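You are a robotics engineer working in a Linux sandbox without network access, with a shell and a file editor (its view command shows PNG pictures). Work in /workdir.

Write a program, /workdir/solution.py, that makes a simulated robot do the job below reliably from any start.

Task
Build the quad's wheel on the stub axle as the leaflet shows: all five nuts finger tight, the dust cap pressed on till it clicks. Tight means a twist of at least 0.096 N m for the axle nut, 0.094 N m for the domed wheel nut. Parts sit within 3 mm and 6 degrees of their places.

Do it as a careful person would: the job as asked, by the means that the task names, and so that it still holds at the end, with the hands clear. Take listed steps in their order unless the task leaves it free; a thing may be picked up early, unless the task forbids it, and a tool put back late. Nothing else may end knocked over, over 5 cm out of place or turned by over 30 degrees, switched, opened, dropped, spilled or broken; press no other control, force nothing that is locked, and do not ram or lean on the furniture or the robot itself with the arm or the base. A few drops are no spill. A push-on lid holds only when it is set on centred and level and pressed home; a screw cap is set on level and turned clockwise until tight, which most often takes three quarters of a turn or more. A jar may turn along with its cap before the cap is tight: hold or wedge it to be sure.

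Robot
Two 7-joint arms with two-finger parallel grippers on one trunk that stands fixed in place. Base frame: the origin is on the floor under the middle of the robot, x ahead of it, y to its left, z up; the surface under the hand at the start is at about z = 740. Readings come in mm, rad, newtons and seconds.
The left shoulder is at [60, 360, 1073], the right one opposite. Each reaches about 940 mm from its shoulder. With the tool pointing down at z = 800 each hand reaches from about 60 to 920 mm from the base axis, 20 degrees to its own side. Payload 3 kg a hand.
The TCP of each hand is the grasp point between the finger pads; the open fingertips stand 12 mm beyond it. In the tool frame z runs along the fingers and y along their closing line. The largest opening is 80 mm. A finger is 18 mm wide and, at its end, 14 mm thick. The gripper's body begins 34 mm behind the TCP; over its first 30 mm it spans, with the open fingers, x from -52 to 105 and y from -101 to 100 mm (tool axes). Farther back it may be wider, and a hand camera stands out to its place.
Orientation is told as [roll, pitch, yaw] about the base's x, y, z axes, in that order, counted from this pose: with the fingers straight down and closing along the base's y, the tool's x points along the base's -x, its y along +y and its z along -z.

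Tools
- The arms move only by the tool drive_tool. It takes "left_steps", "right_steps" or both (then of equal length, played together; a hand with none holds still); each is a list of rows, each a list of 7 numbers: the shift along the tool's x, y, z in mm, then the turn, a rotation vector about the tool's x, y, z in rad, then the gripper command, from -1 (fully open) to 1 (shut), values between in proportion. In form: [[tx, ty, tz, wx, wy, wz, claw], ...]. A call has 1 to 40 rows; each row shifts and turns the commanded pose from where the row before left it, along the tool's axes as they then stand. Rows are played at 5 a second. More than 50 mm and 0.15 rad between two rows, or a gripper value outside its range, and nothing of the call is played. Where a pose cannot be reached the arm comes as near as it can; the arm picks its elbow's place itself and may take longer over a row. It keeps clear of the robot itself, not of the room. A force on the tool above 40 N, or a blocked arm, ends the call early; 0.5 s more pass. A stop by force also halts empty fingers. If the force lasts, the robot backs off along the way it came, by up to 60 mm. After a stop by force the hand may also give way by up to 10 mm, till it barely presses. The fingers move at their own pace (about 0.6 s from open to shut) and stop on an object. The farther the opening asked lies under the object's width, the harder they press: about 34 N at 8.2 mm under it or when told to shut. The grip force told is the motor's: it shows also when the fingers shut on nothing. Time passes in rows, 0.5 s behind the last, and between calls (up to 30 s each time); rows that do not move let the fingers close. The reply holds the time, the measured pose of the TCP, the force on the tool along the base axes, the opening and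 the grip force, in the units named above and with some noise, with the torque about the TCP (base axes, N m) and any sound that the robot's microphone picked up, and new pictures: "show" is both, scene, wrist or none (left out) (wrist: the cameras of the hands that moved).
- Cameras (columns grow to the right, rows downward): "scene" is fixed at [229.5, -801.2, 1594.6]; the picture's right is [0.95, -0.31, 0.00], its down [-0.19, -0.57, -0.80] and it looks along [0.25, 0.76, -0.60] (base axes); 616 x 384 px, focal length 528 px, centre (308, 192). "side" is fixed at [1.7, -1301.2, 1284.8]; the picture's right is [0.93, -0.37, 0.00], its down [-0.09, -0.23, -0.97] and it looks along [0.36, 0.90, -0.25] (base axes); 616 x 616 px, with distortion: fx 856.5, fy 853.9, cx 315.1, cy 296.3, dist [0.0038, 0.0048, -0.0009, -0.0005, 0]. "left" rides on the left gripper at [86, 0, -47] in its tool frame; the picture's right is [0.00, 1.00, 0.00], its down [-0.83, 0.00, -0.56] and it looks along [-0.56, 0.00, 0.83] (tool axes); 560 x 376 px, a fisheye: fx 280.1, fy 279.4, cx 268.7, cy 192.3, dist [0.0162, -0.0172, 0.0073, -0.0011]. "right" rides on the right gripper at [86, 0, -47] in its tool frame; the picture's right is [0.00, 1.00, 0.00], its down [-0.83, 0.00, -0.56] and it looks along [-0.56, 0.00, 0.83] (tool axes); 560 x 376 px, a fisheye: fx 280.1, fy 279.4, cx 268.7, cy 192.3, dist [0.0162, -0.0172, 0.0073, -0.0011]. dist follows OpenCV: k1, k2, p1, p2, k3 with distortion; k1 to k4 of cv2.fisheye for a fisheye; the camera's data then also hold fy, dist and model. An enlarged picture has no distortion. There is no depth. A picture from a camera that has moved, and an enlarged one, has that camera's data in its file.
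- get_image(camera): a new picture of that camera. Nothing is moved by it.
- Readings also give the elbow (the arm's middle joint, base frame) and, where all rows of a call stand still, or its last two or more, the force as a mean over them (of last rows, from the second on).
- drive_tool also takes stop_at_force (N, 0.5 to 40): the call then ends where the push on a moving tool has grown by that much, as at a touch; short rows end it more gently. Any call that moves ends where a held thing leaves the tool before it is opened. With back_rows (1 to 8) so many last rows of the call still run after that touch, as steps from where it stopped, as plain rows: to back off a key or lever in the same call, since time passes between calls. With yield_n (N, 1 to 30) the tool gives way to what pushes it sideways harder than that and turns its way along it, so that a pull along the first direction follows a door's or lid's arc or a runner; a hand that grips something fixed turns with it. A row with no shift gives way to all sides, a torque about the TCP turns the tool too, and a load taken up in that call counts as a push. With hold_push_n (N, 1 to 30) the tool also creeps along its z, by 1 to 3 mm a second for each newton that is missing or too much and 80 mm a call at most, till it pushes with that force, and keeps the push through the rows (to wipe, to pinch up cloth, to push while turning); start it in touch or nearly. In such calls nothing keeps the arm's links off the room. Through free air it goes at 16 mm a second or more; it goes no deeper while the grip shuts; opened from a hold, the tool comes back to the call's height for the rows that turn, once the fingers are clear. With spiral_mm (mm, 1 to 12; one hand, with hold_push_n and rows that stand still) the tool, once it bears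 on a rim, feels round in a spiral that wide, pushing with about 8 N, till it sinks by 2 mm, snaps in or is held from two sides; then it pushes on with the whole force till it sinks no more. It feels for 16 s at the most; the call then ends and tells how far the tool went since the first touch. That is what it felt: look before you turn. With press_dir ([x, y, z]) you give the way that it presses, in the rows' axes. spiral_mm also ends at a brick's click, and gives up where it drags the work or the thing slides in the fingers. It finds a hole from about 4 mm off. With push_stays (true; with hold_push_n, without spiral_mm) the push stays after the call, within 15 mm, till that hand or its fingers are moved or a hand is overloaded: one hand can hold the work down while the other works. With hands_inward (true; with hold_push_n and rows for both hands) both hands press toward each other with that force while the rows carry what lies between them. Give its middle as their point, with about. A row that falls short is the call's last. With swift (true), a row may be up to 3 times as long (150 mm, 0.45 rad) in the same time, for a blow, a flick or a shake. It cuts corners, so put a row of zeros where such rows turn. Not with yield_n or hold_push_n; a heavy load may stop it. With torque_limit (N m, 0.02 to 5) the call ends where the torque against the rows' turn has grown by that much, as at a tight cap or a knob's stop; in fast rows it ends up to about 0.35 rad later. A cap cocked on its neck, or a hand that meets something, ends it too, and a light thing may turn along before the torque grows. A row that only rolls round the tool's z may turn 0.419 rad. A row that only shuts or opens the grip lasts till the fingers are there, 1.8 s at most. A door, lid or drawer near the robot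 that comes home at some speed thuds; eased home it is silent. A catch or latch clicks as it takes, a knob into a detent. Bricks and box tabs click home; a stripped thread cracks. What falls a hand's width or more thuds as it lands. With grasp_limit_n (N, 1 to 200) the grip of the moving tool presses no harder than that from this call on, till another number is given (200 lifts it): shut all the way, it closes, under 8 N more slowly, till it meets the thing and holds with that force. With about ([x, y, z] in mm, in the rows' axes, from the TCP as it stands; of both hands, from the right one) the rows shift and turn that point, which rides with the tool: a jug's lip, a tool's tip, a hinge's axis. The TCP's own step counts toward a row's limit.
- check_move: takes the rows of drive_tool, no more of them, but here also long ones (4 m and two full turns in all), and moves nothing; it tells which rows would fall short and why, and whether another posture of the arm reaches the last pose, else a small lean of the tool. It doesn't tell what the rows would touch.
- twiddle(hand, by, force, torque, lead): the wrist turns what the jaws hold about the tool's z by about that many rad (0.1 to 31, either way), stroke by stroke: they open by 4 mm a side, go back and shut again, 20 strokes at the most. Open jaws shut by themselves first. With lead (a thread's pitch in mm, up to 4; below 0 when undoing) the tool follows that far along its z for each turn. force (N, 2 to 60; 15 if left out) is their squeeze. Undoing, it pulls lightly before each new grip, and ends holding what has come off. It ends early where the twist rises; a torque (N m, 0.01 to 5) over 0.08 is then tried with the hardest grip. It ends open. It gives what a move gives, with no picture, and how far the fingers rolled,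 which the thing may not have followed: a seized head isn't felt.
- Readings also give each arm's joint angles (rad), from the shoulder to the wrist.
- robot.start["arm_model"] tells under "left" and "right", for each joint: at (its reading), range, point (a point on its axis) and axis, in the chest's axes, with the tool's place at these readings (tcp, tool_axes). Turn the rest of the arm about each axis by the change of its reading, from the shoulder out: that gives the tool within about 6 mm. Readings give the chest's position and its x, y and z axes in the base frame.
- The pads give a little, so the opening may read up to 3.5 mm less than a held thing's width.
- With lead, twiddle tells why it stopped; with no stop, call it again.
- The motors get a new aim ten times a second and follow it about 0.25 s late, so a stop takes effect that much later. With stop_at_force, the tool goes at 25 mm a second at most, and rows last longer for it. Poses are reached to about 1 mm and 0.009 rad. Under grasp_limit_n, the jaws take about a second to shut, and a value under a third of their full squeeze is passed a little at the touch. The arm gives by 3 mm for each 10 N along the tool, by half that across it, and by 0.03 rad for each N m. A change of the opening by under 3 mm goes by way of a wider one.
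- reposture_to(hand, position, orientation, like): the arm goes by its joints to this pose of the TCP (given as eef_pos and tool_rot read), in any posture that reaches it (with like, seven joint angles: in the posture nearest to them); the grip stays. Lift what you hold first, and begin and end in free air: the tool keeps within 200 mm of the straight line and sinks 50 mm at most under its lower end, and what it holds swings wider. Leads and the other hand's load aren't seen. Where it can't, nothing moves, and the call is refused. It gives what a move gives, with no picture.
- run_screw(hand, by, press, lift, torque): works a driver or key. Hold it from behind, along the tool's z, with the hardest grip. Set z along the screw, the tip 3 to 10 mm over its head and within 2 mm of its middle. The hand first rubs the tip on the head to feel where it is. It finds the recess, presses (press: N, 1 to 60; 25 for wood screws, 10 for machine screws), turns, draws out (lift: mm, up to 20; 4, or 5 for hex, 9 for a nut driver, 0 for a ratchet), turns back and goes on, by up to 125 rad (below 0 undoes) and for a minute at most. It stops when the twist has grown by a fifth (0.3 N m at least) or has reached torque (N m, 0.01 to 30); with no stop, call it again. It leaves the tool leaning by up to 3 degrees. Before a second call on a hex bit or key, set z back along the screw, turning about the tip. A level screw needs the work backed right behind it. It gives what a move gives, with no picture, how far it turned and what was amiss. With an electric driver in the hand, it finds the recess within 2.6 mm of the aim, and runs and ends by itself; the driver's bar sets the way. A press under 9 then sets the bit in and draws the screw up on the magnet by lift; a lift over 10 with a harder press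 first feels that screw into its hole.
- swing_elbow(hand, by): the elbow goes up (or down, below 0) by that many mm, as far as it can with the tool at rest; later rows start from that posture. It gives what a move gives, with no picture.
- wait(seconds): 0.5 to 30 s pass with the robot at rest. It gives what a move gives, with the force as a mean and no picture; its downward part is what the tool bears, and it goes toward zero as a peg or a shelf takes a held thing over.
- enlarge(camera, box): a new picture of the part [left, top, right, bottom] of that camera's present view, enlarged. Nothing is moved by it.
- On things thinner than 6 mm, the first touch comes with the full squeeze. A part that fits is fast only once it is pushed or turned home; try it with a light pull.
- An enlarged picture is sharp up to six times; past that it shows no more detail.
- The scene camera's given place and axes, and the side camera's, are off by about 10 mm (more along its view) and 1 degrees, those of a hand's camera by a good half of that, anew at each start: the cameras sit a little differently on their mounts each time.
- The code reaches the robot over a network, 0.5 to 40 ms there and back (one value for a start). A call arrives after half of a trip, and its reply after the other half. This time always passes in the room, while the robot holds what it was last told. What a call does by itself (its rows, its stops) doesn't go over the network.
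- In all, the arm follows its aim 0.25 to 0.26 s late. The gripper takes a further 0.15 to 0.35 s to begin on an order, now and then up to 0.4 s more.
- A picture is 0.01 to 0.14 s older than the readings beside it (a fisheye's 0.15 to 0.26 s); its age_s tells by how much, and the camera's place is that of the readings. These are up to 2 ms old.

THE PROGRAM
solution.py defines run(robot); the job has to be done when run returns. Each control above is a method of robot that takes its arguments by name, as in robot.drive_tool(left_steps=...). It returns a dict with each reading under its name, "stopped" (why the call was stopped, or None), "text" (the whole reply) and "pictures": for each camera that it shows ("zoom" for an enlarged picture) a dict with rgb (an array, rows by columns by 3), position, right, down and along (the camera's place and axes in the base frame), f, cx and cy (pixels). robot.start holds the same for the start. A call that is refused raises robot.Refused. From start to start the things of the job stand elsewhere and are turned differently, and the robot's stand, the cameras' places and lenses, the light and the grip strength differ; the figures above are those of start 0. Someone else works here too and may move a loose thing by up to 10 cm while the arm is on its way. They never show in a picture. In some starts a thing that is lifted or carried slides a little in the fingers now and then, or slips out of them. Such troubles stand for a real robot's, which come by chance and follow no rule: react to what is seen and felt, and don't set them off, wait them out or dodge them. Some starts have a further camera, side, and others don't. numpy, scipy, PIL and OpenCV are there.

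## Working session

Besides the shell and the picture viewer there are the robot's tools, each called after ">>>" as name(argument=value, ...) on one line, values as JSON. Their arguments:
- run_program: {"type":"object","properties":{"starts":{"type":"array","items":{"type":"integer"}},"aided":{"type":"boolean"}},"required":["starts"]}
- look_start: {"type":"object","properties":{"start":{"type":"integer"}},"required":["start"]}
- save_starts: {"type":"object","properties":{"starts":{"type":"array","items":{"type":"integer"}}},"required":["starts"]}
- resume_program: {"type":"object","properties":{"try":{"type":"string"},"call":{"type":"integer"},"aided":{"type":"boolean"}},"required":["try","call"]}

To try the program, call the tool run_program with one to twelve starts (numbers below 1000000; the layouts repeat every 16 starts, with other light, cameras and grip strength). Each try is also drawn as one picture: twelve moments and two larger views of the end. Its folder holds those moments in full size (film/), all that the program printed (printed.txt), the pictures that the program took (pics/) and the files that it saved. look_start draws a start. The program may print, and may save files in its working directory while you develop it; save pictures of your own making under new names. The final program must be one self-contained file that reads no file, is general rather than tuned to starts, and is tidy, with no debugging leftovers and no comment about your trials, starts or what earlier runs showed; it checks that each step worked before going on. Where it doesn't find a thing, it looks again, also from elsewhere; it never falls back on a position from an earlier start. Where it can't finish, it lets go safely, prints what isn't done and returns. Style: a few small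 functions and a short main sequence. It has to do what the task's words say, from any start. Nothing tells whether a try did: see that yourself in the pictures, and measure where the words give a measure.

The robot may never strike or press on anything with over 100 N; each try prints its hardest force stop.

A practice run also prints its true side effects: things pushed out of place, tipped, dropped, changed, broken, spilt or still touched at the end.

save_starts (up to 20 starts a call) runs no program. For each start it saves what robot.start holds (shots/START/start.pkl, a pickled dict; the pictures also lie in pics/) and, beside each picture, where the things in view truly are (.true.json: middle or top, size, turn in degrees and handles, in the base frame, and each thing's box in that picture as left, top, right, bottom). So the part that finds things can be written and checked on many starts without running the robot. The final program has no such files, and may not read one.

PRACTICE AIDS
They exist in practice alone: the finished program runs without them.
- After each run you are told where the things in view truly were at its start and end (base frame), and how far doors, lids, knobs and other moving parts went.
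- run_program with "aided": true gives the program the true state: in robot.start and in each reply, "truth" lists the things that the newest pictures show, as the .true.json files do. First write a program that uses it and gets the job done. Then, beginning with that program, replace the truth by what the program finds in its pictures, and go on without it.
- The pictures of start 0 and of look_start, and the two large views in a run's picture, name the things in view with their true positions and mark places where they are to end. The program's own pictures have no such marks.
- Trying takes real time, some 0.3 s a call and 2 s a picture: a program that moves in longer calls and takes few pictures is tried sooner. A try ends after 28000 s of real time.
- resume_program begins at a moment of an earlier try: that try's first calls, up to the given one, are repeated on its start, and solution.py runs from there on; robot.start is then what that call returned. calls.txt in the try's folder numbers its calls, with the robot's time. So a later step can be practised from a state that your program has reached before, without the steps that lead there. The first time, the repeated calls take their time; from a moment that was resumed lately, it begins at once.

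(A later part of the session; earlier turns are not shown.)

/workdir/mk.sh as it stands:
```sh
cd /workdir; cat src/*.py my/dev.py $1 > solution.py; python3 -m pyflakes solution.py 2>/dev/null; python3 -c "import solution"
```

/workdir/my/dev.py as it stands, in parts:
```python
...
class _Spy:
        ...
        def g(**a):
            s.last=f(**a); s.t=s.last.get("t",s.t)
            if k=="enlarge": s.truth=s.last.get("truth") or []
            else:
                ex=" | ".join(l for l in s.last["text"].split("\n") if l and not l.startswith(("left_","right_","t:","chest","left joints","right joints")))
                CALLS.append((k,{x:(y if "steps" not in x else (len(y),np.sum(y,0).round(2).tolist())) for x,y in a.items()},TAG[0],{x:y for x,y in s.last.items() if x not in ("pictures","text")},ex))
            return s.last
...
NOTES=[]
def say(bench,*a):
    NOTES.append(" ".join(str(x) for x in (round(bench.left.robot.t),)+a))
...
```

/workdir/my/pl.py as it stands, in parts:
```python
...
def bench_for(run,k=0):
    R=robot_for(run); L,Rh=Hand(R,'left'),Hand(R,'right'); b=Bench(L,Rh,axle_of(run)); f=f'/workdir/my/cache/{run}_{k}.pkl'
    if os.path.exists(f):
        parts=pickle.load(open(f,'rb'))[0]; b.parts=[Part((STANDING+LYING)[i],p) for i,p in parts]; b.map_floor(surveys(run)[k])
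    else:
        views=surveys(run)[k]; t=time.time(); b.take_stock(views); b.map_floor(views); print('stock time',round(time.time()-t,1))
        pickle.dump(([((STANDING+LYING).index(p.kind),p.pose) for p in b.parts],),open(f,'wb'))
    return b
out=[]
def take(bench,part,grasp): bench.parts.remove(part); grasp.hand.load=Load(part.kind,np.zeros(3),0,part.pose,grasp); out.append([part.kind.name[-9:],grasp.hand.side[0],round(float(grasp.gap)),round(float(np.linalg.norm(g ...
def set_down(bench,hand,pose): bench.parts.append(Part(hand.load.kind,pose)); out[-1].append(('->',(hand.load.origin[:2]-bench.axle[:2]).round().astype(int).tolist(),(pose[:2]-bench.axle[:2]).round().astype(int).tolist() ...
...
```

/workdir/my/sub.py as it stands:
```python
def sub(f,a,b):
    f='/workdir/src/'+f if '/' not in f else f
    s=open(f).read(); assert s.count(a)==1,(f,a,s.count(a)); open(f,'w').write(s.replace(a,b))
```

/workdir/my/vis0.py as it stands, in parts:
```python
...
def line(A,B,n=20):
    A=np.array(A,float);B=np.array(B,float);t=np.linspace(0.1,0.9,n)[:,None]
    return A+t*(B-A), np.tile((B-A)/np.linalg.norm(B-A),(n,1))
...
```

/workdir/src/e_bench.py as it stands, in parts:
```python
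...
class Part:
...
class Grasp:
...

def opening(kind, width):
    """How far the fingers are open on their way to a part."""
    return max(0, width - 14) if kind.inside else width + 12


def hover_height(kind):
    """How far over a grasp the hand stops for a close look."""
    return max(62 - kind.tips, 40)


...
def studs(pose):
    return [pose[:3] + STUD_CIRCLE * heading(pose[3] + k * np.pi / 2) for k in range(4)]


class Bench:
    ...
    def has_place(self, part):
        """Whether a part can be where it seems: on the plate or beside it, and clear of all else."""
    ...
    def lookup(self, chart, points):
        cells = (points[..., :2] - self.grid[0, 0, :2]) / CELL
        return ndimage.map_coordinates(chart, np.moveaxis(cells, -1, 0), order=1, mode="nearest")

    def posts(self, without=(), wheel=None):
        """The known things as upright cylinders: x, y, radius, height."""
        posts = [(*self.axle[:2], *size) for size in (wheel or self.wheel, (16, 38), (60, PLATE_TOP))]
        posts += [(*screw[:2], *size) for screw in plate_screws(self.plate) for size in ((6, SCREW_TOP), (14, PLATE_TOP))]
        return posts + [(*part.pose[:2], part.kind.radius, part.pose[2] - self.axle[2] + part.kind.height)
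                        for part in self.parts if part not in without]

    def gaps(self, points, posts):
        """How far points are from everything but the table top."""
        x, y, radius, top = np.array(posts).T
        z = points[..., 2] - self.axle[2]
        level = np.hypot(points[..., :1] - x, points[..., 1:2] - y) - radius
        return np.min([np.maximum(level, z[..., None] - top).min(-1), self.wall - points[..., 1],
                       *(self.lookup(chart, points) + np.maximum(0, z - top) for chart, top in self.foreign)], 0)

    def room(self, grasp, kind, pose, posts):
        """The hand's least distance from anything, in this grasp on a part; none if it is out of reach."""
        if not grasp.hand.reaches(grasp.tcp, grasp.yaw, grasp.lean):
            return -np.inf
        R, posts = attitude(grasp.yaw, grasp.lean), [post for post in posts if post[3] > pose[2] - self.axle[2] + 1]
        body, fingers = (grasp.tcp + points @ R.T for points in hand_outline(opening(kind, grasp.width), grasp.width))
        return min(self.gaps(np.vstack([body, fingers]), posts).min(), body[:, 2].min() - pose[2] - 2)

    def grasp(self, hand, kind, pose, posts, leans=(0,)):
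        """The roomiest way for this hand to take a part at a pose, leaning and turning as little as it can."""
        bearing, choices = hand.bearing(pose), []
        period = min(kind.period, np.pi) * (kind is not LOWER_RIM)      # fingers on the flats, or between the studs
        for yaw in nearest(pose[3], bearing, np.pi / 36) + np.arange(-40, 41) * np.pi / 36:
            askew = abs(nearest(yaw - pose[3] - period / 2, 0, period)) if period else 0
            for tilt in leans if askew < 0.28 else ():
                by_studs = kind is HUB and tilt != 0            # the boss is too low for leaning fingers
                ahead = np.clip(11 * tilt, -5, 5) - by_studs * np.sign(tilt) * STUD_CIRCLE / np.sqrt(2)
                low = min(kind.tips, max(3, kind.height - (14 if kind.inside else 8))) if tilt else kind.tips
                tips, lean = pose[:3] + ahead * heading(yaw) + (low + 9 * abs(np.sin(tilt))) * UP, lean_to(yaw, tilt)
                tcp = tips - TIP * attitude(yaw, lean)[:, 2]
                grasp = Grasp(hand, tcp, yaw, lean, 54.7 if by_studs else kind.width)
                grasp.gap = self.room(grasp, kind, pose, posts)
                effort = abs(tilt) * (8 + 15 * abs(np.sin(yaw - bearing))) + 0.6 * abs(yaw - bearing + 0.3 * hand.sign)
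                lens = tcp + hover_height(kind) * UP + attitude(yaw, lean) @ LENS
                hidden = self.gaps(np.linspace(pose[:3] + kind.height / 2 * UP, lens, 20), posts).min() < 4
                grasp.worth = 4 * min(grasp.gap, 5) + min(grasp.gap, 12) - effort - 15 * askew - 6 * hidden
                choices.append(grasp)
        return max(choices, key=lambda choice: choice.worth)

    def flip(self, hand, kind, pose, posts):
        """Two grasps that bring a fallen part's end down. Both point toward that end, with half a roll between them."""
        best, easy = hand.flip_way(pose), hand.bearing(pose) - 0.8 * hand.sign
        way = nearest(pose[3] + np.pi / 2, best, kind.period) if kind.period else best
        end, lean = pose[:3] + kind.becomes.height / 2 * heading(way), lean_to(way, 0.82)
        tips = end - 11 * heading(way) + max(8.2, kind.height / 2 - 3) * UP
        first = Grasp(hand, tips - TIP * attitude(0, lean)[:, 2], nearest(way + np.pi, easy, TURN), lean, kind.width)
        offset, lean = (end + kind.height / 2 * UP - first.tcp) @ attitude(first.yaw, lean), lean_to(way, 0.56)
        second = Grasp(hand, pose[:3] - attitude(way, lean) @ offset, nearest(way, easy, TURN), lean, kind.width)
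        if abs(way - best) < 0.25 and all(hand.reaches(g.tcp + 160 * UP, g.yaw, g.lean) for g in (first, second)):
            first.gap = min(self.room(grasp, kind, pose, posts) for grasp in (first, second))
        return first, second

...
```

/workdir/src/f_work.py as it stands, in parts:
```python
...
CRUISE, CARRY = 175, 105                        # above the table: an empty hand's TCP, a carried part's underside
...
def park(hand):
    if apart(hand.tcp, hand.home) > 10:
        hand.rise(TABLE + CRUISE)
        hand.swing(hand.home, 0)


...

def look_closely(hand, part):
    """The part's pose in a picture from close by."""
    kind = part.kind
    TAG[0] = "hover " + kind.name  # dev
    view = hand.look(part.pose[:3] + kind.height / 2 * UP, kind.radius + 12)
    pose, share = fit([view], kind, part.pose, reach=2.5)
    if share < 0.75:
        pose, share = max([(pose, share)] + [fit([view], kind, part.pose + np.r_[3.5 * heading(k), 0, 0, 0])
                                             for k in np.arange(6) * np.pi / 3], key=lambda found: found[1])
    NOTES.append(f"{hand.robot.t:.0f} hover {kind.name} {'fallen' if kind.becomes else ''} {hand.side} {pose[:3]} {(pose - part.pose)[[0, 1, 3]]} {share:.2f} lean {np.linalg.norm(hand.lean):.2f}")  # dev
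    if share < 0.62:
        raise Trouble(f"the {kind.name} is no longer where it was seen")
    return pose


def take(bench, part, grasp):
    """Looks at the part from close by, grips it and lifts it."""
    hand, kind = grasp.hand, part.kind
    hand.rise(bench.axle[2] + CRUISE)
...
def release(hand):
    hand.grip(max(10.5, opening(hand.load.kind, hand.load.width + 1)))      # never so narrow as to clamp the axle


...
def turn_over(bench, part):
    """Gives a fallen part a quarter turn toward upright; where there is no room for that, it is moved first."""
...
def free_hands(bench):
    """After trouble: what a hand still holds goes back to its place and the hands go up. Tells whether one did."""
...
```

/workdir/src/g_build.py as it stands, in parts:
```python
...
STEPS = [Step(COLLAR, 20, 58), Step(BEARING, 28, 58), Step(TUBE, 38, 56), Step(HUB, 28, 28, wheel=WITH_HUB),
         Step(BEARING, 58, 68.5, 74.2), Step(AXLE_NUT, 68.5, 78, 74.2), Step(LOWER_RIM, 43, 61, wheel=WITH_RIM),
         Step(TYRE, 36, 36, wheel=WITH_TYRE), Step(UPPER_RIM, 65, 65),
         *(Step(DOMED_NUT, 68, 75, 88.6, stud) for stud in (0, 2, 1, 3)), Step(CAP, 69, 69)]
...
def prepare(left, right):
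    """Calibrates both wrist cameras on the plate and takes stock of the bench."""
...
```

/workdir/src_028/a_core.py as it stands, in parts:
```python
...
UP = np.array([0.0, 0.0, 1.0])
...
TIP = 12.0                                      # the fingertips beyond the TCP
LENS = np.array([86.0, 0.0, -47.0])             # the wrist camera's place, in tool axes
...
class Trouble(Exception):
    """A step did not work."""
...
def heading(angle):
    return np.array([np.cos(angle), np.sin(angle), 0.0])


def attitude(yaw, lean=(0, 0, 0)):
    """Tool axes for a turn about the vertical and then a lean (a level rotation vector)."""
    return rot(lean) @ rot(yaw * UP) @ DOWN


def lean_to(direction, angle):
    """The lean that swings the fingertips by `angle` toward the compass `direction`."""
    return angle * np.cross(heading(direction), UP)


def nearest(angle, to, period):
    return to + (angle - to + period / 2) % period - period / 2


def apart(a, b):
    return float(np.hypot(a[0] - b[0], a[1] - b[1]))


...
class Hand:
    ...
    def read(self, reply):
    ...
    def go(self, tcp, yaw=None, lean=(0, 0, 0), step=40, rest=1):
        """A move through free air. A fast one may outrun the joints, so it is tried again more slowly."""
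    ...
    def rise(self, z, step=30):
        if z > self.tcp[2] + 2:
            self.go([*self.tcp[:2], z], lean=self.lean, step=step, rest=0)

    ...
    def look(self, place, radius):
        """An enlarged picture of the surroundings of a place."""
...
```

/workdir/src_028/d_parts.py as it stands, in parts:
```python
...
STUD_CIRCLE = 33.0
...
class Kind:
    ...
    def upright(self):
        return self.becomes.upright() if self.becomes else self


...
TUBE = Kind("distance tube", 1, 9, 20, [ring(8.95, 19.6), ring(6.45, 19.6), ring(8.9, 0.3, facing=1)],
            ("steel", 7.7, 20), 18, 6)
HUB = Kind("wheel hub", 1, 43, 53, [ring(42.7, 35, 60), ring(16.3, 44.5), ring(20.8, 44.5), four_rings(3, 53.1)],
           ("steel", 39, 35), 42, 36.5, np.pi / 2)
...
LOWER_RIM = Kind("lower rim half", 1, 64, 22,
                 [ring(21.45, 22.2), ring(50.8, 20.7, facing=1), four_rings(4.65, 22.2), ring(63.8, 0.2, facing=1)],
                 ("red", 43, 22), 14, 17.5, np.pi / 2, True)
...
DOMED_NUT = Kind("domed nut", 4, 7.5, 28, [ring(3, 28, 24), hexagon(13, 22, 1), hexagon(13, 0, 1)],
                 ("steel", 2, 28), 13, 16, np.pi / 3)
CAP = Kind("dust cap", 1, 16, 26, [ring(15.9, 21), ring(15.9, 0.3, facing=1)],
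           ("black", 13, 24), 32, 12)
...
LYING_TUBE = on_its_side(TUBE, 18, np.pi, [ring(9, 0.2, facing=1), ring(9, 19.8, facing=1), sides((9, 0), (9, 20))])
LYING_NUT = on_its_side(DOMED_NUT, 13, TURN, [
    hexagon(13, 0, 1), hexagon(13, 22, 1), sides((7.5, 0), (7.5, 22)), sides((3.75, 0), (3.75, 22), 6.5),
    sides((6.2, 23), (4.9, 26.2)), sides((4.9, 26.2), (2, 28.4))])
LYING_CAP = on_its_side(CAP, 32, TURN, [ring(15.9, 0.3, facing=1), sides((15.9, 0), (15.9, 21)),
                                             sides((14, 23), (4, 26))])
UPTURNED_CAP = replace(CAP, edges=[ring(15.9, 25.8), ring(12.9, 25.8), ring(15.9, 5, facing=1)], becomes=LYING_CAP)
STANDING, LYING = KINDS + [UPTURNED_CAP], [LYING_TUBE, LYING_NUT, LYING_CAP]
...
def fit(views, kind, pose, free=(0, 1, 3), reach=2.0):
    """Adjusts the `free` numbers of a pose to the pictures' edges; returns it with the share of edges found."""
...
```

```bash
cd /workdir; python3 - <<'E'
import sys; sys.path.insert(0,'my')
from sub import sub
s=open('src/f_work.py').read()
a=s.index('def look_closely'); b=s.index('def take(')
new='''def look_closely(hand, part):
    """The part's pose in a picture from close by or, failing that, from higher up."""
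    kind = part.kind
    for _ in range(2):
        TAG[0] = "hover " + kind.name  # dev
        view = hand.look(part.pose[:3] + kind.height / 2 * UP, kind.radius + 12)
        pose, share = fit([view], kind, part.pose, reach=2.5)
        if share < 0.75:
            pose, share = max([(pose, share)] + [fit([view], kind, part.pose + np.r_[3.5 * heading(k), 0, 0, 0])
                                                 for k in np.arange(6) * np.pi / 3], key=lambda found: found[1])
        NOTES.append(f"{hand.robot.t:.0f} hover {kind.name} {'fallen' if kind.becomes else ''} {hand.side} {pose[:3]} {(pose - part.pose)[[0, 1, 3]]} {share:.2f} lean {np.linalg.norm(hand.lean):.2f}")  # dev
        if share > 0.62:
            return pose
        hand.go(hand.tcp + 60 * UP, lean=hand.lean, rest=3)
    raise Trouble(f"the {kind.name} is no longer where it was seen")


'''
open('src/f_work.py','w').write(s[:a]+new+s[b:])
E
cat > my/pl2.py <<'E'
from pl import *
import copy
rng=np.random.default_rng(0)
# plan the recovery of a fallen part at random places, at its own turn in the build
for run in sys.argv[1:]:
  b=bench_for(run); todo=list(STEPS); res=[]
  for step in STEPS:
    if step.wheel: ns['make_room'](b,step.kind,step.wheel)
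    if step.kind in (TUBE,CAP) or step.stud==2:
      keep=list(b.parts); own=[p for p in keep if p.kind is step.kind][0]
      for fallen in {TUBE:[LYING_TUBE]*3,DOMED_NUT:[LYING_NUT]*3,CAP:[UPTURNED_CAP,LYING_CAP,LYING_CAP]}[step.kind]:
        b.parts=[p for p in keep if p is not own]
        while True:
            u=rng.random(); at=own.pose[:3]*u+b.axle*(1-u)+np.r_[rng.normal(0,50,2),0]
            part=Part(fallen,np.r_[at,rng.random()*6.28,0,0]); b.from_foreign=b.from_edge
            if b.has_place(part) and b.lookup(b.from_edge,at[None])[0]>12 and apart(at,b.axle)>b.wheel[0]+8: break
        b.parts.append(part); out.clear(); t=time.time()
        try:
            for i in range(5):
                part=[p for p in b.parts if p.kind is fallen][0]
                f,s=max((b.flip(h,fallen,part.pose,b.posts([part])) for h in (b.left,b.right)),key=lambda g:g[0].gap)
                if f.gap>=4: break
                ns['ferry'](b,part)
            res.append(f"{fallen.name[-3:]}:{i}{f.hand.side[0]}")
        except Trouble as e: res.append(f"{fallen.name[-3:]}:FAIL({str(e)[:12]} {(at-b.axle)[:2].round()})")
      b.parts=keep
    try: ns['fetch'](b,step.kind)
    except Trouble as e: res.append('MAIN FAIL '+str(e)); break
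    b.due[step.kind]-=1; b.wheel=step.wheel or b.wheel
  print(run,*res,flush=True)
E
cd my; (timeout 570 python3 pl2.py 028_start23 028_start27 028_start29 028_start18 027_start10 027_start4 027_start5 026_start0 > pl_a.txt 2>&1 & timeout 570 python3 pl2.py 025_start1 025_start3 025_start8 025_start12 026_start6 026_start9 026_start14 > pl_b.txt 2>&1; wait); cat pl_a.txt pl_b.txt
```

```text
028_start23 ube:4l ube:1l ube:1l nut:FAIL(no hand can  [ 120. -297.]) nut:1l nut:1r cap:1r cap:1r cap:1r
028_start27 ube:FAIL(no hand can  [10. 60.]) ube:FAIL(no hand can  [136. -63.]) ube:1l nut:FAIL(no hand can  [ 134. -347.]) nut:1r nut:FAIL(no hand can  [  18. -387.]) cap:1r cap:1l cap:1r
028_start29 ube:FAIL(no hand can  [ 15. -80.]) ube:2l ube:1l nut:FAIL(no hand can  [  40. -148.]) nut:1r nut:1r cap:1l cap:1r cap:FAIL(no hand can  [-108.  -59.])
028_start18 ube:2l ube:0r ube:1l nut:1r nut:1r nut:1l cap:1l cap:FAIL(no hand can  [ 158. -242.]) cap:1r
027_start10 ube:1l ube:FAIL(no hand can  [ 51. -60.]) ube:1l nut:1l nut:FAIL(no hand can  [ -62. -111.]) nut:1r cap:1l cap:1l cap:FAIL(no hand can  [-129.  -13.])
027_start4 ube:1r ube:1l ube:1r nut:1l nut:1r nut:FAIL(no hand can  [ -88. -101.]) cap:1l cap:1l cap:1l
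027_start5 ube:1r ube:4l ube:FAIL(no hand can  [-44. -70.]) nut:1l nut:1r nut:FAIL(no hand can  [ -36. -176.]) cap:1l cap:FAIL(no hand can  [-127.   51.]) cap:1l
026_start0 ube:1l ube:1l ube:FAIL(no hand can  [-17.  60.]) nut:1l nut:1r nut:1r cap:1l cap:1r cap:FAIL(no hand can  [  57. -162.])
025_start1 ube:1r ube:1l ube:1l nut:FAIL(no hand can  [ 126. -326.]) nut:FAIL(no hand can  [ 122. -245.]) nut:1l cap:1l cap:FAIL(no hand can  [-114. -151.]) cap:1r
025_start3 ube:1l ube:1r ube:1l nut:1r nut:1r nut:1l cap:1r cap:1l cap:1l
025_start8 ube:FAIL(no hand can  [172.  36.]) ube:1l ube:1l nut:1r nut:1l nut:1l cap:0r cap:1r cap:1r
025_start12 ube:1r ube:FAIL(no hand can  [-128. -378.]) ube:1r nut:FAIL(no hand can  [ 144. -239.]) nut:FAIL(no hand can  [ 167. -345.]) nut:1r cap:FAIL(no hand can  [-111.   50.]) cap:FAIL(no hand can  [-118.   24.]) cap:1l
026_start6 ube:FAIL(no hand can  [36. 68.]) ube:1l ube:2r nut:1l nut:1l nut:1r cap:FAIL(no hand can  [  12. -117.]) cap:1r cap:1r
026_start9 ube:1r ube:1l ube:FAIL(there is no  [  19. -181.]) nut:1r nut:1r nut:FAIL(no hand can  [-90. -87.]) cap:FAIL(no hand can  [  14. -119.]) cap:FAIL(no hand can  [ -42. -163.]) cap:1l
026_start14 ube:1l ube:FAIL(no hand can  [63. 43.]) ube:1l nut:1l nut:FAIL(no hand can  [-139.  115.]) nut:1r cap:0r cap:0r cap:FAIL(no hand can  [-162. -102.])
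```

```bash
cd /workdir; grep -H "slipped\|slid" runs/02[0-8]*/notes.txt runs/01*/printed.txt 2>/dev/null | sed -e 's/  */ /g' | cut -c1-170; for r in runs/02[2-8]_start*; do echo $r $(grep -c hover $r/notes.txt); done | tr '\n' ' '
```

```text
runs/022_start8/notes.txt:133 TROUBLE the brass collar slipped out of the fingers heard: thud
runs/024_start1/notes.txt:148 TROUBLE the brass collar slipped out of the fingers stopped in row 3 (left hand): the held thing left the tool; the commanded pose is now th
runs/025_start1/notes.txt:458 TROUBLE the wheel hub slipped out of the fingers stopped in row 4 (left hand): the held thing left the tool; the commanded pose is now the m
runs/025_start1/notes.txt:635 TROUBLE the axle nut has slid in the fingers [537.6 245.5 862.9]
runs/025_start3/notes.txt:472 TROUBLE the domed nut slipped out of the fingers [ 360.2 420.4 1090. ]
runs/028_start29/notes.txt:459 TROUBLE the axle nut slipped out of the fingers [621.8 320.6 863.4]
runs/028_start29/notes.txt:835 TROUBLE the domed nut slipped out of the fingers heard: thud [ 360.2 420.1 1090. ]
runs/022_start13 0 runs/022_start2 10 runs/022_start3 0 runs/022_start8 6 runs/023_start13 0 runs/023_start2 0 runs/023_start3 0 runs/023_start8 0 runs/024_start1 1 runs/024_start12 1 runs/024_start6 1 runs/024_start9 2 runs/025_start1 20 runs/025_start12 18 runs/025_start3 18 runs/025_start8 6 runs/026_start0 0 runs/026_start14 0 runs/026_start6 0 runs/026_start9 0 runs/027_start10 3 runs/027_start4 4 runs/027_start5 2 runs/027_start7 2 runs/028_start18 17 runs/028_start23 14 runs/028_start27 14 runs/028_start29 23 
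```

```bash
cd /workdir; python3 - <<'E'
s=open('src/e_bench.py').read()
a=s.index('    def grasp(self'); b=s.index('    def flip(')
new='''    def grasp(self, hand, kind, pose, posts, leans=(0,)):
        """The roomiest way for this hand to take a part at a pose, leaning and turning as little as it can."""
        bearing, choices = hand.bearing(pose), []
        for yaw in nearest(pose[3], bearing, np.pi / 36) + np.arange(-40, 41) * np.pi / 36:
            for tilt in leans if askew(kind, yaw - pose[3]) < 0.28 else ():
                grasp = hold(hand, kind, pose, yaw, tilt)
                grasp.gap = self.room(grasp, kind, pose, posts)
                lens = grasp.tcp + hover_height(kind) * UP + attitude(yaw, grasp.lean) @ LENS
                hidden = self.gaps(np.linspace(pose[:3] + kind.height / 2 * UP, lens, 20), posts).min() < 4
                effort = abs(tilt) * (8 + 15 * abs(np.sin(yaw - bearing))) + 0.6 * abs(yaw - bearing + 0.3 * hand.sign)
                risk = 15 * askew(kind, yaw - pose[3]) + 6 * hidden + 2 * (grasp.width != kind.width)
                grasp.worth = 4 * min(grasp.gap, 5) + min(grasp.gap, 12) - effort - risk
                choices.append(grasp)
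        return max(choices, key=lambda choice: choice.worth)

'''
s=s[:a]+new+s[b:]
s=s.replace('''def opening(kind, width):''','''def askew(kind, turn):
    """How far fingers at this turn from a part are from its flats, or from the middle between its studs."""
    if kind in LYING:
        return abs(nearest(turn, 0, np.pi / 2))
    return abs(nearest(turn - kind.period / 2, 0, kind.period)) if kind.period and kind is not LOWER_RIM else 0


def hold(hand, kind, pose, yaw, tilt):
    """The grasp on a part at this yaw, leaning by `tilt` about the closing line."""
    width, ahead, low = kind.width, np.clip(11 * tilt, -5, 5), kind.tips
    if tilt:
        low = min(low, max(3, kind.height - (14 if kind.inside else 8)))
    if tilt and kind is HUB:                    # its boss is too low for leaning fingers: they take two studs
        width, ahead = 54.7, ahead - np.sign(tilt) * STUD_CIRCLE / np.sqrt(2)
    if kind in LYING and abs(np.cos(yaw - pose[3])) > 0.7:      # end to end
        width, low = kind.becomes.height, 2
    tips, lean = pose[:3] + ahead * heading(yaw) + (low + 9 * abs(np.sin(tilt))) * UP, lean_to(yaw, tilt)
    return Grasp(hand, tips - TIP * attitude(yaw, lean)[:, 2], yaw, lean, width)


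def opening(kind, width):''')
open('src/e_bench.py','w').write(s)
E
cd my; (timeout 570 python3 pl2.py 028_start23 028_start27 028_start29 028_start18 027_start10 027_start4 027_start5 026_start0 > pl_a.txt 2>&1 & timeout 570 python3 pl2.py 025_start1 025_start3 025_start8 025_start12 026_start6 026_start9 026_start14 > pl_b.txt 2>&1; wait); cat pl_a.txt pl_b.txt
```

```text
028_start23 ube:1l ube:1l ube:1l nut:1l nut:1r nut:1r cap:1r cap:1r cap:1r
028_start27 ube:FAIL(no hand can  [10. 60.]) ube:1l ube:1l nut:FAIL(no hand can  [ 134. -347.]) nut:1r nut:FAIL(no hand can  [  18. -387.]) cap:1r cap:1l cap:1l
028_start29 ube:1r ube:1r ube:1l nut:2r nut:1r nut:1r cap:1l cap:1r cap:FAIL(no hand can  [-108.  -59.])
028_start18 ube:2l ube:0r ube:1l nut:1r nut:1r nut:1r cap:1l cap:1l cap:1l
027_start10 ube:1l ube:FAIL(no hand can  [ 51. -60.]) ube:1l nut:1l nut:FAIL(no hand can  [ -62. -111.]) nut:1r cap:1l cap:1l cap:1r
027_start4 ube:1l ube:1l ube:1r nut:1l nut:1r nut:1l cap:1l cap:1l cap:1l
027_start5 ube:1r ube:1l ube:2r nut:1l nut:1r nut:1r cap:1l cap:1l cap:1l
026_start0 ube:1l ube:1l ube:FAIL(no hand can  [-17.  60.]) nut:1r nut:1l nut:1r cap:1l cap:1r cap:1r
025_start1 ube:1r ube:1l ube:1l nut:FAIL(no hand can  [ 126. -326.]) nut:1l nut:1l cap:1l cap:1r cap:1r
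025_start3 ube:1l ube:1r ube:1l nut:1r nut:1r nut:1l cap:1r cap:1l cap:1r
025_start8 ube:1l ube:1l ube:1l nut:1r nut:1l nut:1l cap:0r cap:1l cap:1r
025_start12 ube:1r ube:1r ube:1r nut:1l nut:FAIL(no hand can  [ 167. -345.]) nut:1r cap:FAIL(no hand can  [-111.   50.]) cap:FAIL(no hand can  [-118.   24.]) cap:1l
026_start6 ube:FAIL(no hand can  [36. 68.]) ube:1l ube:1l nut:1l nut:1l nut:1r cap:FAIL(no hand can  [  12. -117.]) cap:1r cap:1r
026_start9 ube:1r ube:1l ube:2l nut:1r nut:1r nut:FAIL(no hand can  [-90. -87.]) cap:FAIL(no hand can  [  14. -119.]) cap:1r cap:1l
026_start14 ube:1l ube:FAIL(no hand can  [63. 43.]) ube:1l nut:1l nut:2l nut:1r cap:0r cap:0r cap:1r
```

```bash
cd /workdir; cat > my/t15.py <<'E'

def _drop(bench,kind):
    best=None
    for part in [p for p in bench.parts if p.kind is kind]:
        g=bench.grasp(bench.left,kind,part.pose,bench.posts([part]))
        if g.gap>3 and (best is None or g.gap>best[1].gap): best=part,g
    if not best: return say(bench,"skip",kind.name)
    part,grasp=best; hand=grasp.hand
    take(bench,part,grasp)
    lean=lean_to(hand.bearing(hand.tcp),0.6)
    hand.go(hand.tcp,lean=lean); hand.go(hand.tcp-30*UP,lean=lean); release(hand); hand.rise(bench.axle[2]+CRUISE)
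def _truth(bench,key):
    T=bench.left.robot.get_image(camera="left").get("truth") or []
    say(bench,"TRUTH",[(t["centre"],t["tilt"],t["yaw"]) for t in T if key in t["name"]])
def _run(robot):
    global survey
    bench=prepare(Hand(robot,"left"),Hand(robot,"right"))
    real=survey
    for kind,lying in ((TUBE,LYING_TUBE),(CAP,LYING_CAP)):
        fake=replace(kind,becomes=lying); [p for p in bench.parts if p.kind is kind][0].kind=fake
        try:
            while any(p.kind is fake for p in bench.parts):
                part=[p for p in bench.parts if p.kind is fake][0]
                survey=lambda b: b.parts.append(Part(lying,part.pose))
                turn_over(bench,part)
        except Trouble as e: say(bench,"TROUBLE",e); free_hands(bench); real(bench)
    survey=real
    try: _drop(bench,DOMED_NUT)
    except Trouble as e: say(bench,"TROUBLE",e); free_hands(bench)
    survey(bench)
    for kind,key in ((TUBE,"tube"),(DOMED_NUT,"wheel nut"),(CAP,"cap")):
        for _ in range(5):
            fallen=[p for p in bench.parts if p.kind.becomes and p.kind.upright() is kind]
            if not fallen: break
            try: turn_over(bench,fallen[0])
            except Trouble as e:
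                say(bench,"TROUBLE",e,CALLS[-1][-1][:150])
                if not free_hands(bench): survey(bench)
                if "no free" in str(e) or "no hand" in str(e): break
    park(bench.left)
E
sh mk.sh my/t15.py
```

```text
(no output)
```

>>> run_program(starts=[15,43,45,39], aided=true)

```text
start 15: the program ran to its end; ended at 756 s after 458 calls; force stops 0; side effects: none; picture: runs/029_start15/film.png
truly, at the start (base frame, mm): brass collar middle [587.0, 379.0, 744.0], turned 67.0 degrees; distance tube middle [660.0, 260.0, 750.0], turned -22.0 degrees; wheel bearing middle [593.0, 209.0, 745.0], turned -93.0 degrees; wheel bearing middle [716.0, -17.0, 745.0], turned -136.0 degrees; wheel hub middle [815.0, -76.0, 766.0], turned -149.0 degrees; red rim half middle [843.0, 65.0, 751.0], turned -90.0 degrees; red rim half middle [700.0, 99.0, 751.0], turned -94.0 degrees; knobbly tyre middle [767.0, 440.0, 769.0], turned 77.0 degrees; axle nut middle [595.0, 56.0, 745.0], turned 119.0 degrees; domed wheel nut middle [563.0, 167.0, 754.0], turned 123.0 degrees; domed wheel nut middle [536.0, 98.0, 754.0], turned -96.0 degrees; domed wheel nut middle [877.0, 205.0, 754.0], turned -65.0 degrees; domed wheel nut middle [592.0, 0.0, 754.0], turned -107.0 degrees; black dust cap middle [636.0, -62.0, 753.0], turned 14.0 degrees; copper-wound armature middle [798.0, -187.0, 809.0], turned -90.0 degrees; brass brush holder middle [621.0, -162.0, 747.0], turned 5.0 degrees
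truly, at the end (base frame, mm): brass collar middle [587.0, 379.0, 744.0], turned 67.0 degrees; distance tube middle [694.0, -101.0, 750.0], turned -108.0 degrees; wheel bearing middle [593.0, 209.0, 745.0], turned -93.0 degrees; wheel bearing middle [716.0, -17.0, 745.0], turned -136.0 degrees; wheel hub middle [815.0, -76.0, 766.0], turned -149.0 degrees; red rim half middle [843.0, 65.0, 751.0], turned -90.0 degrees; red rim half middle [700.0, 99.0, 751.0], turned -94.0 degrees; knobbly tyre middle [767.0, 440.0, 769.0], turned 77.0 degrees; axle nut middle [595.0, 56.0, 745.0], turned 119.0 degrees; domed wheel nut middle [563.0, 167.0, 754.0], turned 123.0 degrees; domed wheel nut middle [536.0, 98.0, 754.0], turned -96.0 degrees; domed wheel nut middle [877.0, 205.0, 754.0], turned -65.0 degrees; domed wheel nut middle [543.0, 10.0, 754.0], turned 24.0 degrees; black dust cap middle [567.0, -81.0, 753.0], turned 20.0 degrees; motor bearing middle [558.0, -397.0, 745.0], turned -90.0 degrees; motor bearing middle [558.0, -332.0, 745.0], turned -90.0 degrees
t 756.1

start 43: the program ran to its end; ended at 519 s after 306 calls; force stops 0; side effects: none; picture: runs/029_start43/film.png
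truly, at the start (base frame, mm): brass collar middle [842.0, 232.0, 744.0], turned -56.0 degrees; distance tube middle [831.0, 176.0, 750.0], turned 110.0 degrees; wheel bearing middle [572.0, -5.0, 745.0], turned 128.0 degrees; wheel bearing middle [584.0, 247.0, 745.0], turned 151.0 degrees; wheel hub middle [684.0, -63.0, 766.0], turned 130.0 degrees; red rim half middle [831.0, 50.0, 751.0], turned -100.0 degrees; red rim half middle [637.0, 126.0, 751.0], turned -177.0 degrees; knobbly tyre middle [739.0, 500.0, 769.0], turned -93.0 degrees; axle nut middle [528.0, 295.0, 745.0], turned -120.0 degrees; domed wheel nut middle [539.0, -105.0, 754.0], turned -65.0 degrees; domed wheel nut middle [731.0, 358.0, 754.0], turned -132.0 degrees; domed wheel nut middle [578.0, -119.0, 754.0], turned 33.0 degrees; domed wheel nut middle [791.0, -114.0, 754.0], turned -122.0 degrees; black dust cap middle [527.0, 136.0, 753.0], turned -22.0 degrees; brass brush holder middle [561.0, -162.0, 747.0], turned -10.0 degrees; brass brush holder middle [561.0, -217.0, 747.0], turned 10.0 degrees
truly, at the end (base frame, mm): brass collar middle [842.0, 232.0, 744.0], turned -56.0 degrees; distance tube middle [577.0, 338.0, 750.0], turned 128.0 degrees; wheel bearing middle [572.0, -5.0, 745.0], turned 128.0 degrees; wheel bearing middle [584.0, 247.0, 745.0], turned 151.0 degrees; wheel hub middle [684.0, -63.0, 766.0], turned 130.0 degrees; red rim half middle [831.0, 50.0, 751.0], turned -100.0 degrees; red rim half middle [637.0, 126.0, 751.0], turned -177.0 degrees; knobbly tyre middle [739.0, 500.0, 769.0], turned -93.0 degrees; axle nut middle [528.0, 295.0, 745.0], turned -120.0 degrees; domed wheel nut middle [554.0, -89.0, 746.0], turned 30.0 degrees; domed wheel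 nut middle [731.0, 358.0, 754.0], turned -132.0 degrees; domed wheel nut middle [578.0, -119.0, 754.0], turned 33.0 degrees; domed wheel nut middle [791.0, -114.0, 754.0], turned -122.0 degrees; black dust cap middle [527.0, 136.0, 753.0], turned -22.0 degrees; motor bearing middle [558.0, -397.0, 745.0], turned -90.0 degrees; motor bearing middle [558.0, -332.0, 745.0], turned -90.0 degrees
t 519.5

start 45: the program ran to its end; ended at 728 s after 449 calls; force stops 0; side effects: none; picture: runs/029_start45/film.png
truly, at the start (base frame, mm): brass collar middle [665.0, 320.0, 744.0], turned -78.0 degrees; distance tube middle [660.0, 109.0, 750.0], turned -112.0 degrees; wheel bearing middle [671.0, -2.0, 745.0], turned -137.0 degrees; wheel bearing middle [598.0, -53.0, 745.0], turned -172.0 degrees; wheel hub middle [747.0, -125.0, 766.0], turned -85.0 degrees; red rim half middle [788.0, 7.0, 751.0], turned -95.0 degrees; red rim half middle [794.0, 209.0, 751.0], turned 102.0 degrees; knobbly tyre middle [699.0, 465.0, 769.0], turned 0.0 degrees; axle nut middle [624.0, 323.0, 745.0], turned 94.0 degrees; domed wheel nut middle [643.0, 61.0, 754.0], turned -176.0 degrees; domed wheel nut middle [608.0, 96.0, 754.0], turned 51.0 degrees; domed wheel nut middle [650.0, -172.0, 754.0], turned -70.0 degrees; domed wheel nut middle [547.0, 139.0, 754.0], turned 74.0 degrees; black dust cap middle [532.0, 85.0, 753.0], turned 114.0 degrees; brass brush holder middle [571.0, -212.0, 747.0], turned 5.0 degrees; brass brush holder middle [511.0, -211.0, 747.0], turned -10.0 degrees
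truly, at the end (base frame, mm): brass collar middle [665.0, 320.0, 744.0], turned -78.0 degrees; distance tube middle [575.0, 235.0, 750.0], turned -94.0 degrees; wheel bearing middle [671.0, -2.0, 745.0], turned -137.0 degrees; wheel bearing middle [598.0, -53.0, 745.0], turned -172.0 degrees; wheel hub middle [747.0, -125.0, 766.0], turned -85.0 degrees; red rim half middle [788.0, 7.0, 751.0], turned -95.0 degrees; red rim half middle [794.0, 209.0, 751.0], turned 102.0 degrees; knobbly tyre middle [699.0, 465.0, 769.0], turned 0.0 degrees; axle nut middle [624.0, 323.0, 745.0], turned 94.0 degrees; domed wheel nut middle [512.0, -31.0, 754.0], turned -162.0 degrees; domed wheel nut middle [608.0, 96.0, 754.0], turned 51.0 degrees; domed wheel nut middle [650.0, -172.0, 754.0], turned -70.0 degrees; domed wheel nut middle [547.0, 139.0, 754.0], turned 74.0 degrees; black dust cap middle [537.0, 31.0, 753.0], turned 134.0 degrees; motor bearing middle [508.0, -382.0, 745.0], turned -90.0 degrees; motor bearing middle [508.0, -447.0, 745.0], turned -90.0 degrees
t 727.6

start 39: the program ran to its end; ended at 877 s after 530 calls; force stops 0; side effects: none; picture: runs/029_start39/film.png
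truly, at the start (base frame, mm): brass collar middle [498.0, 347.0, 744.0], turned 54.0 degrees; distance tube middle [557.0, 470.0, 750.0], turned -35.0 degrees; wheel bearing middle [569.0, 323.0, 745.0], turned 112.0 degrees; wheel bearing middle [500.0, 164.0, 745.0], turned -173.0 degrees; wheel hub middle [688.0, -77.0, 766.0], turned -91.0 degrees; red rim half middle [786.0, 77.0, 751.0], turned -93.0 degrees; red rim half middle [618.0, 90.0, 751.0], turned -101.0 degrees; knobbly tyre middle [727.0, 445.0, 769.0], turned 89.0 degrees; axle nut middle [782.0, 173.0, 745.0], turned -2.0 degrees; domed wheel nut middle [600.0, -99.0, 754.0], turned -138.0 degrees; domed wheel nut middle [519.0, 66.0, 754.0], turned -176.0 degrees; domed wheel nut middle [790.0, 217.0, 754.0], turned -29.0 degrees; domed wheel nut middle [845.0, -123.0, 754.0], turned -115.0 degrees; black dust cap middle [595.0, -47.0, 753.0], turned 112.0 degrees; brass brush holder middle [511.0, -162.0, 747.0], turned -10.0 degrees; brass brush holder middle [571.0, -162.0, 747.0], turned 5.0 degrees
truly, at the end (base frame, mm): brass collar middle [498.0, 347.0, 744.0], turned 54.0 degrees; distance tube middle [525.0, 268.0, 750.0], turned -51.0 degrees; wheel bearing middle [569.0, 323.0, 745.0], turned 112.0 degrees; wheel bearing middle [500.0, 164.0, 745.0], turned -173.0 degrees; wheel hub middle [689.0, -77.0, 766.0], turned -91.0 degrees; red rim half middle [786.0, 77.0, 751.0], turned -93.0 degrees; red rim half middle [618.0, 90.0, 751.0], turned -101.0 degrees; knobbly tyre middle [727.0, 445.0, 769.0], turned 89.0 degrees; axle nut middle [782.0, 173.0, 745.0], turned -2.0 degrees; domed wheel nut middle [492.0, 478.0, 754.0], turned 76.0 degrees; domed wheel nut middle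 [519.0, 66.0, 754.0], turned -176.0 degrees; domed wheel nut middle [790.0, 217.0, 754.0], turned -29.0 degrees; domed wheel nut middle [845.0, -123.0, 754.0], turned -115.0 degrees; black dust cap middle [501.0, -51.0, 753.0], turned 112.0 degrees; motor bearing middle [508.0, -397.0, 745.0], turned -90.0 degrees; motor bearing middle [508.0, -332.0, 745.0], turned -90.0 degrees
t 877.3
```

```bash
cd /workdir; ls; wc -l src/*.py; cat mk.sh; cat runs/029_start43/notes.txt | head -100
```

```text
mk.sh
my
pics
runs
shots
solution.py
src
src_022
src_025
src_026
src_028
start0
  239 src/a_core.py
  118 src/c_plate.py
  249 src/d_parts.py
  252 src/e_bench.py
  215 src/f_work.py
  283 src/g_build.py
 1356 total
cd /workdir; cat src/*.py my/dev.py $1 > solution.py; python3 -m pyflakes solution.py 2>/dev/null; python3 -c "import solution"
CAL left [ -2.67  -0.25   4.53  -5.79   2.83  -1.66   0.51   1.12 737.71 245.39 739.68   0.  ] 8 31 31.0 0.34
TOUCH 740.10 [ 0.4 -0.8  0.6]
CAL left [ -2.58  -0.4    4.22  -6.18   3.15  -2.18   0.47   1.07 737.67 245.37 740.1    0.  ] 8 31 31.0 0.34
CAL right [  7.85  -3.23 -11.68 -13.13   4.94  -7.09  -1.19   1.28 737.67 245.37 740.1    0.  ] 4 15 15.0 0.24
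105 survey: missing [] []
105 ferry distance tube [830.87 176.1 ] to [578.67 335.37] gap 17.3
141 hover distance tube fallen left [830.86 175.83 740.1 ] [-0.01 -0.28  0.  ] 0.90 lean 0.10
172 hover distance tube fallen left [578.99 335.41 740.1 ] [0.32 0.04 0.  ] 0.94 lean 0.82
195 flipped distance tube left [581.51 335.29 760.73] gap 8.4
195 TROUBLE there is no free spot for the dust cap
239 survey: missing [] [('distance tube', 'lying', array([578.61, 343.18, 740.1 ,   1.43]))]
276 hover domed nut  left [ 539.11 -104.68  740.1 ] [-0.34 -0.11 -0.05] 0.94 lean 0.00
325 survey: missing [] [('distance tube', 'lying', array([578.18, 339.67, 740.1 ,   1.52])), ('domed nut', 'lying', array([553.89, -88.19, 740.1 ,   3.67]))]
361 hover distance tube fallen left [577.69 339.25 740.1 ] [-0.5  -0.41  0.01] 0.92 lean 0.83
386 flipped distance tube left [581.19 339.12 760.92] gap 8.4
424 survey: missing [] [('domed nut', 'lying', array([553.97, -89.07, 740.1 ,   3.68]))]
424 TROUBLE there is no free spot for the domed nut 
487 survey: missing [] [('domed nut', 'lying', array([553.9 , -88.72, 740.1 ,   3.67]))]
```

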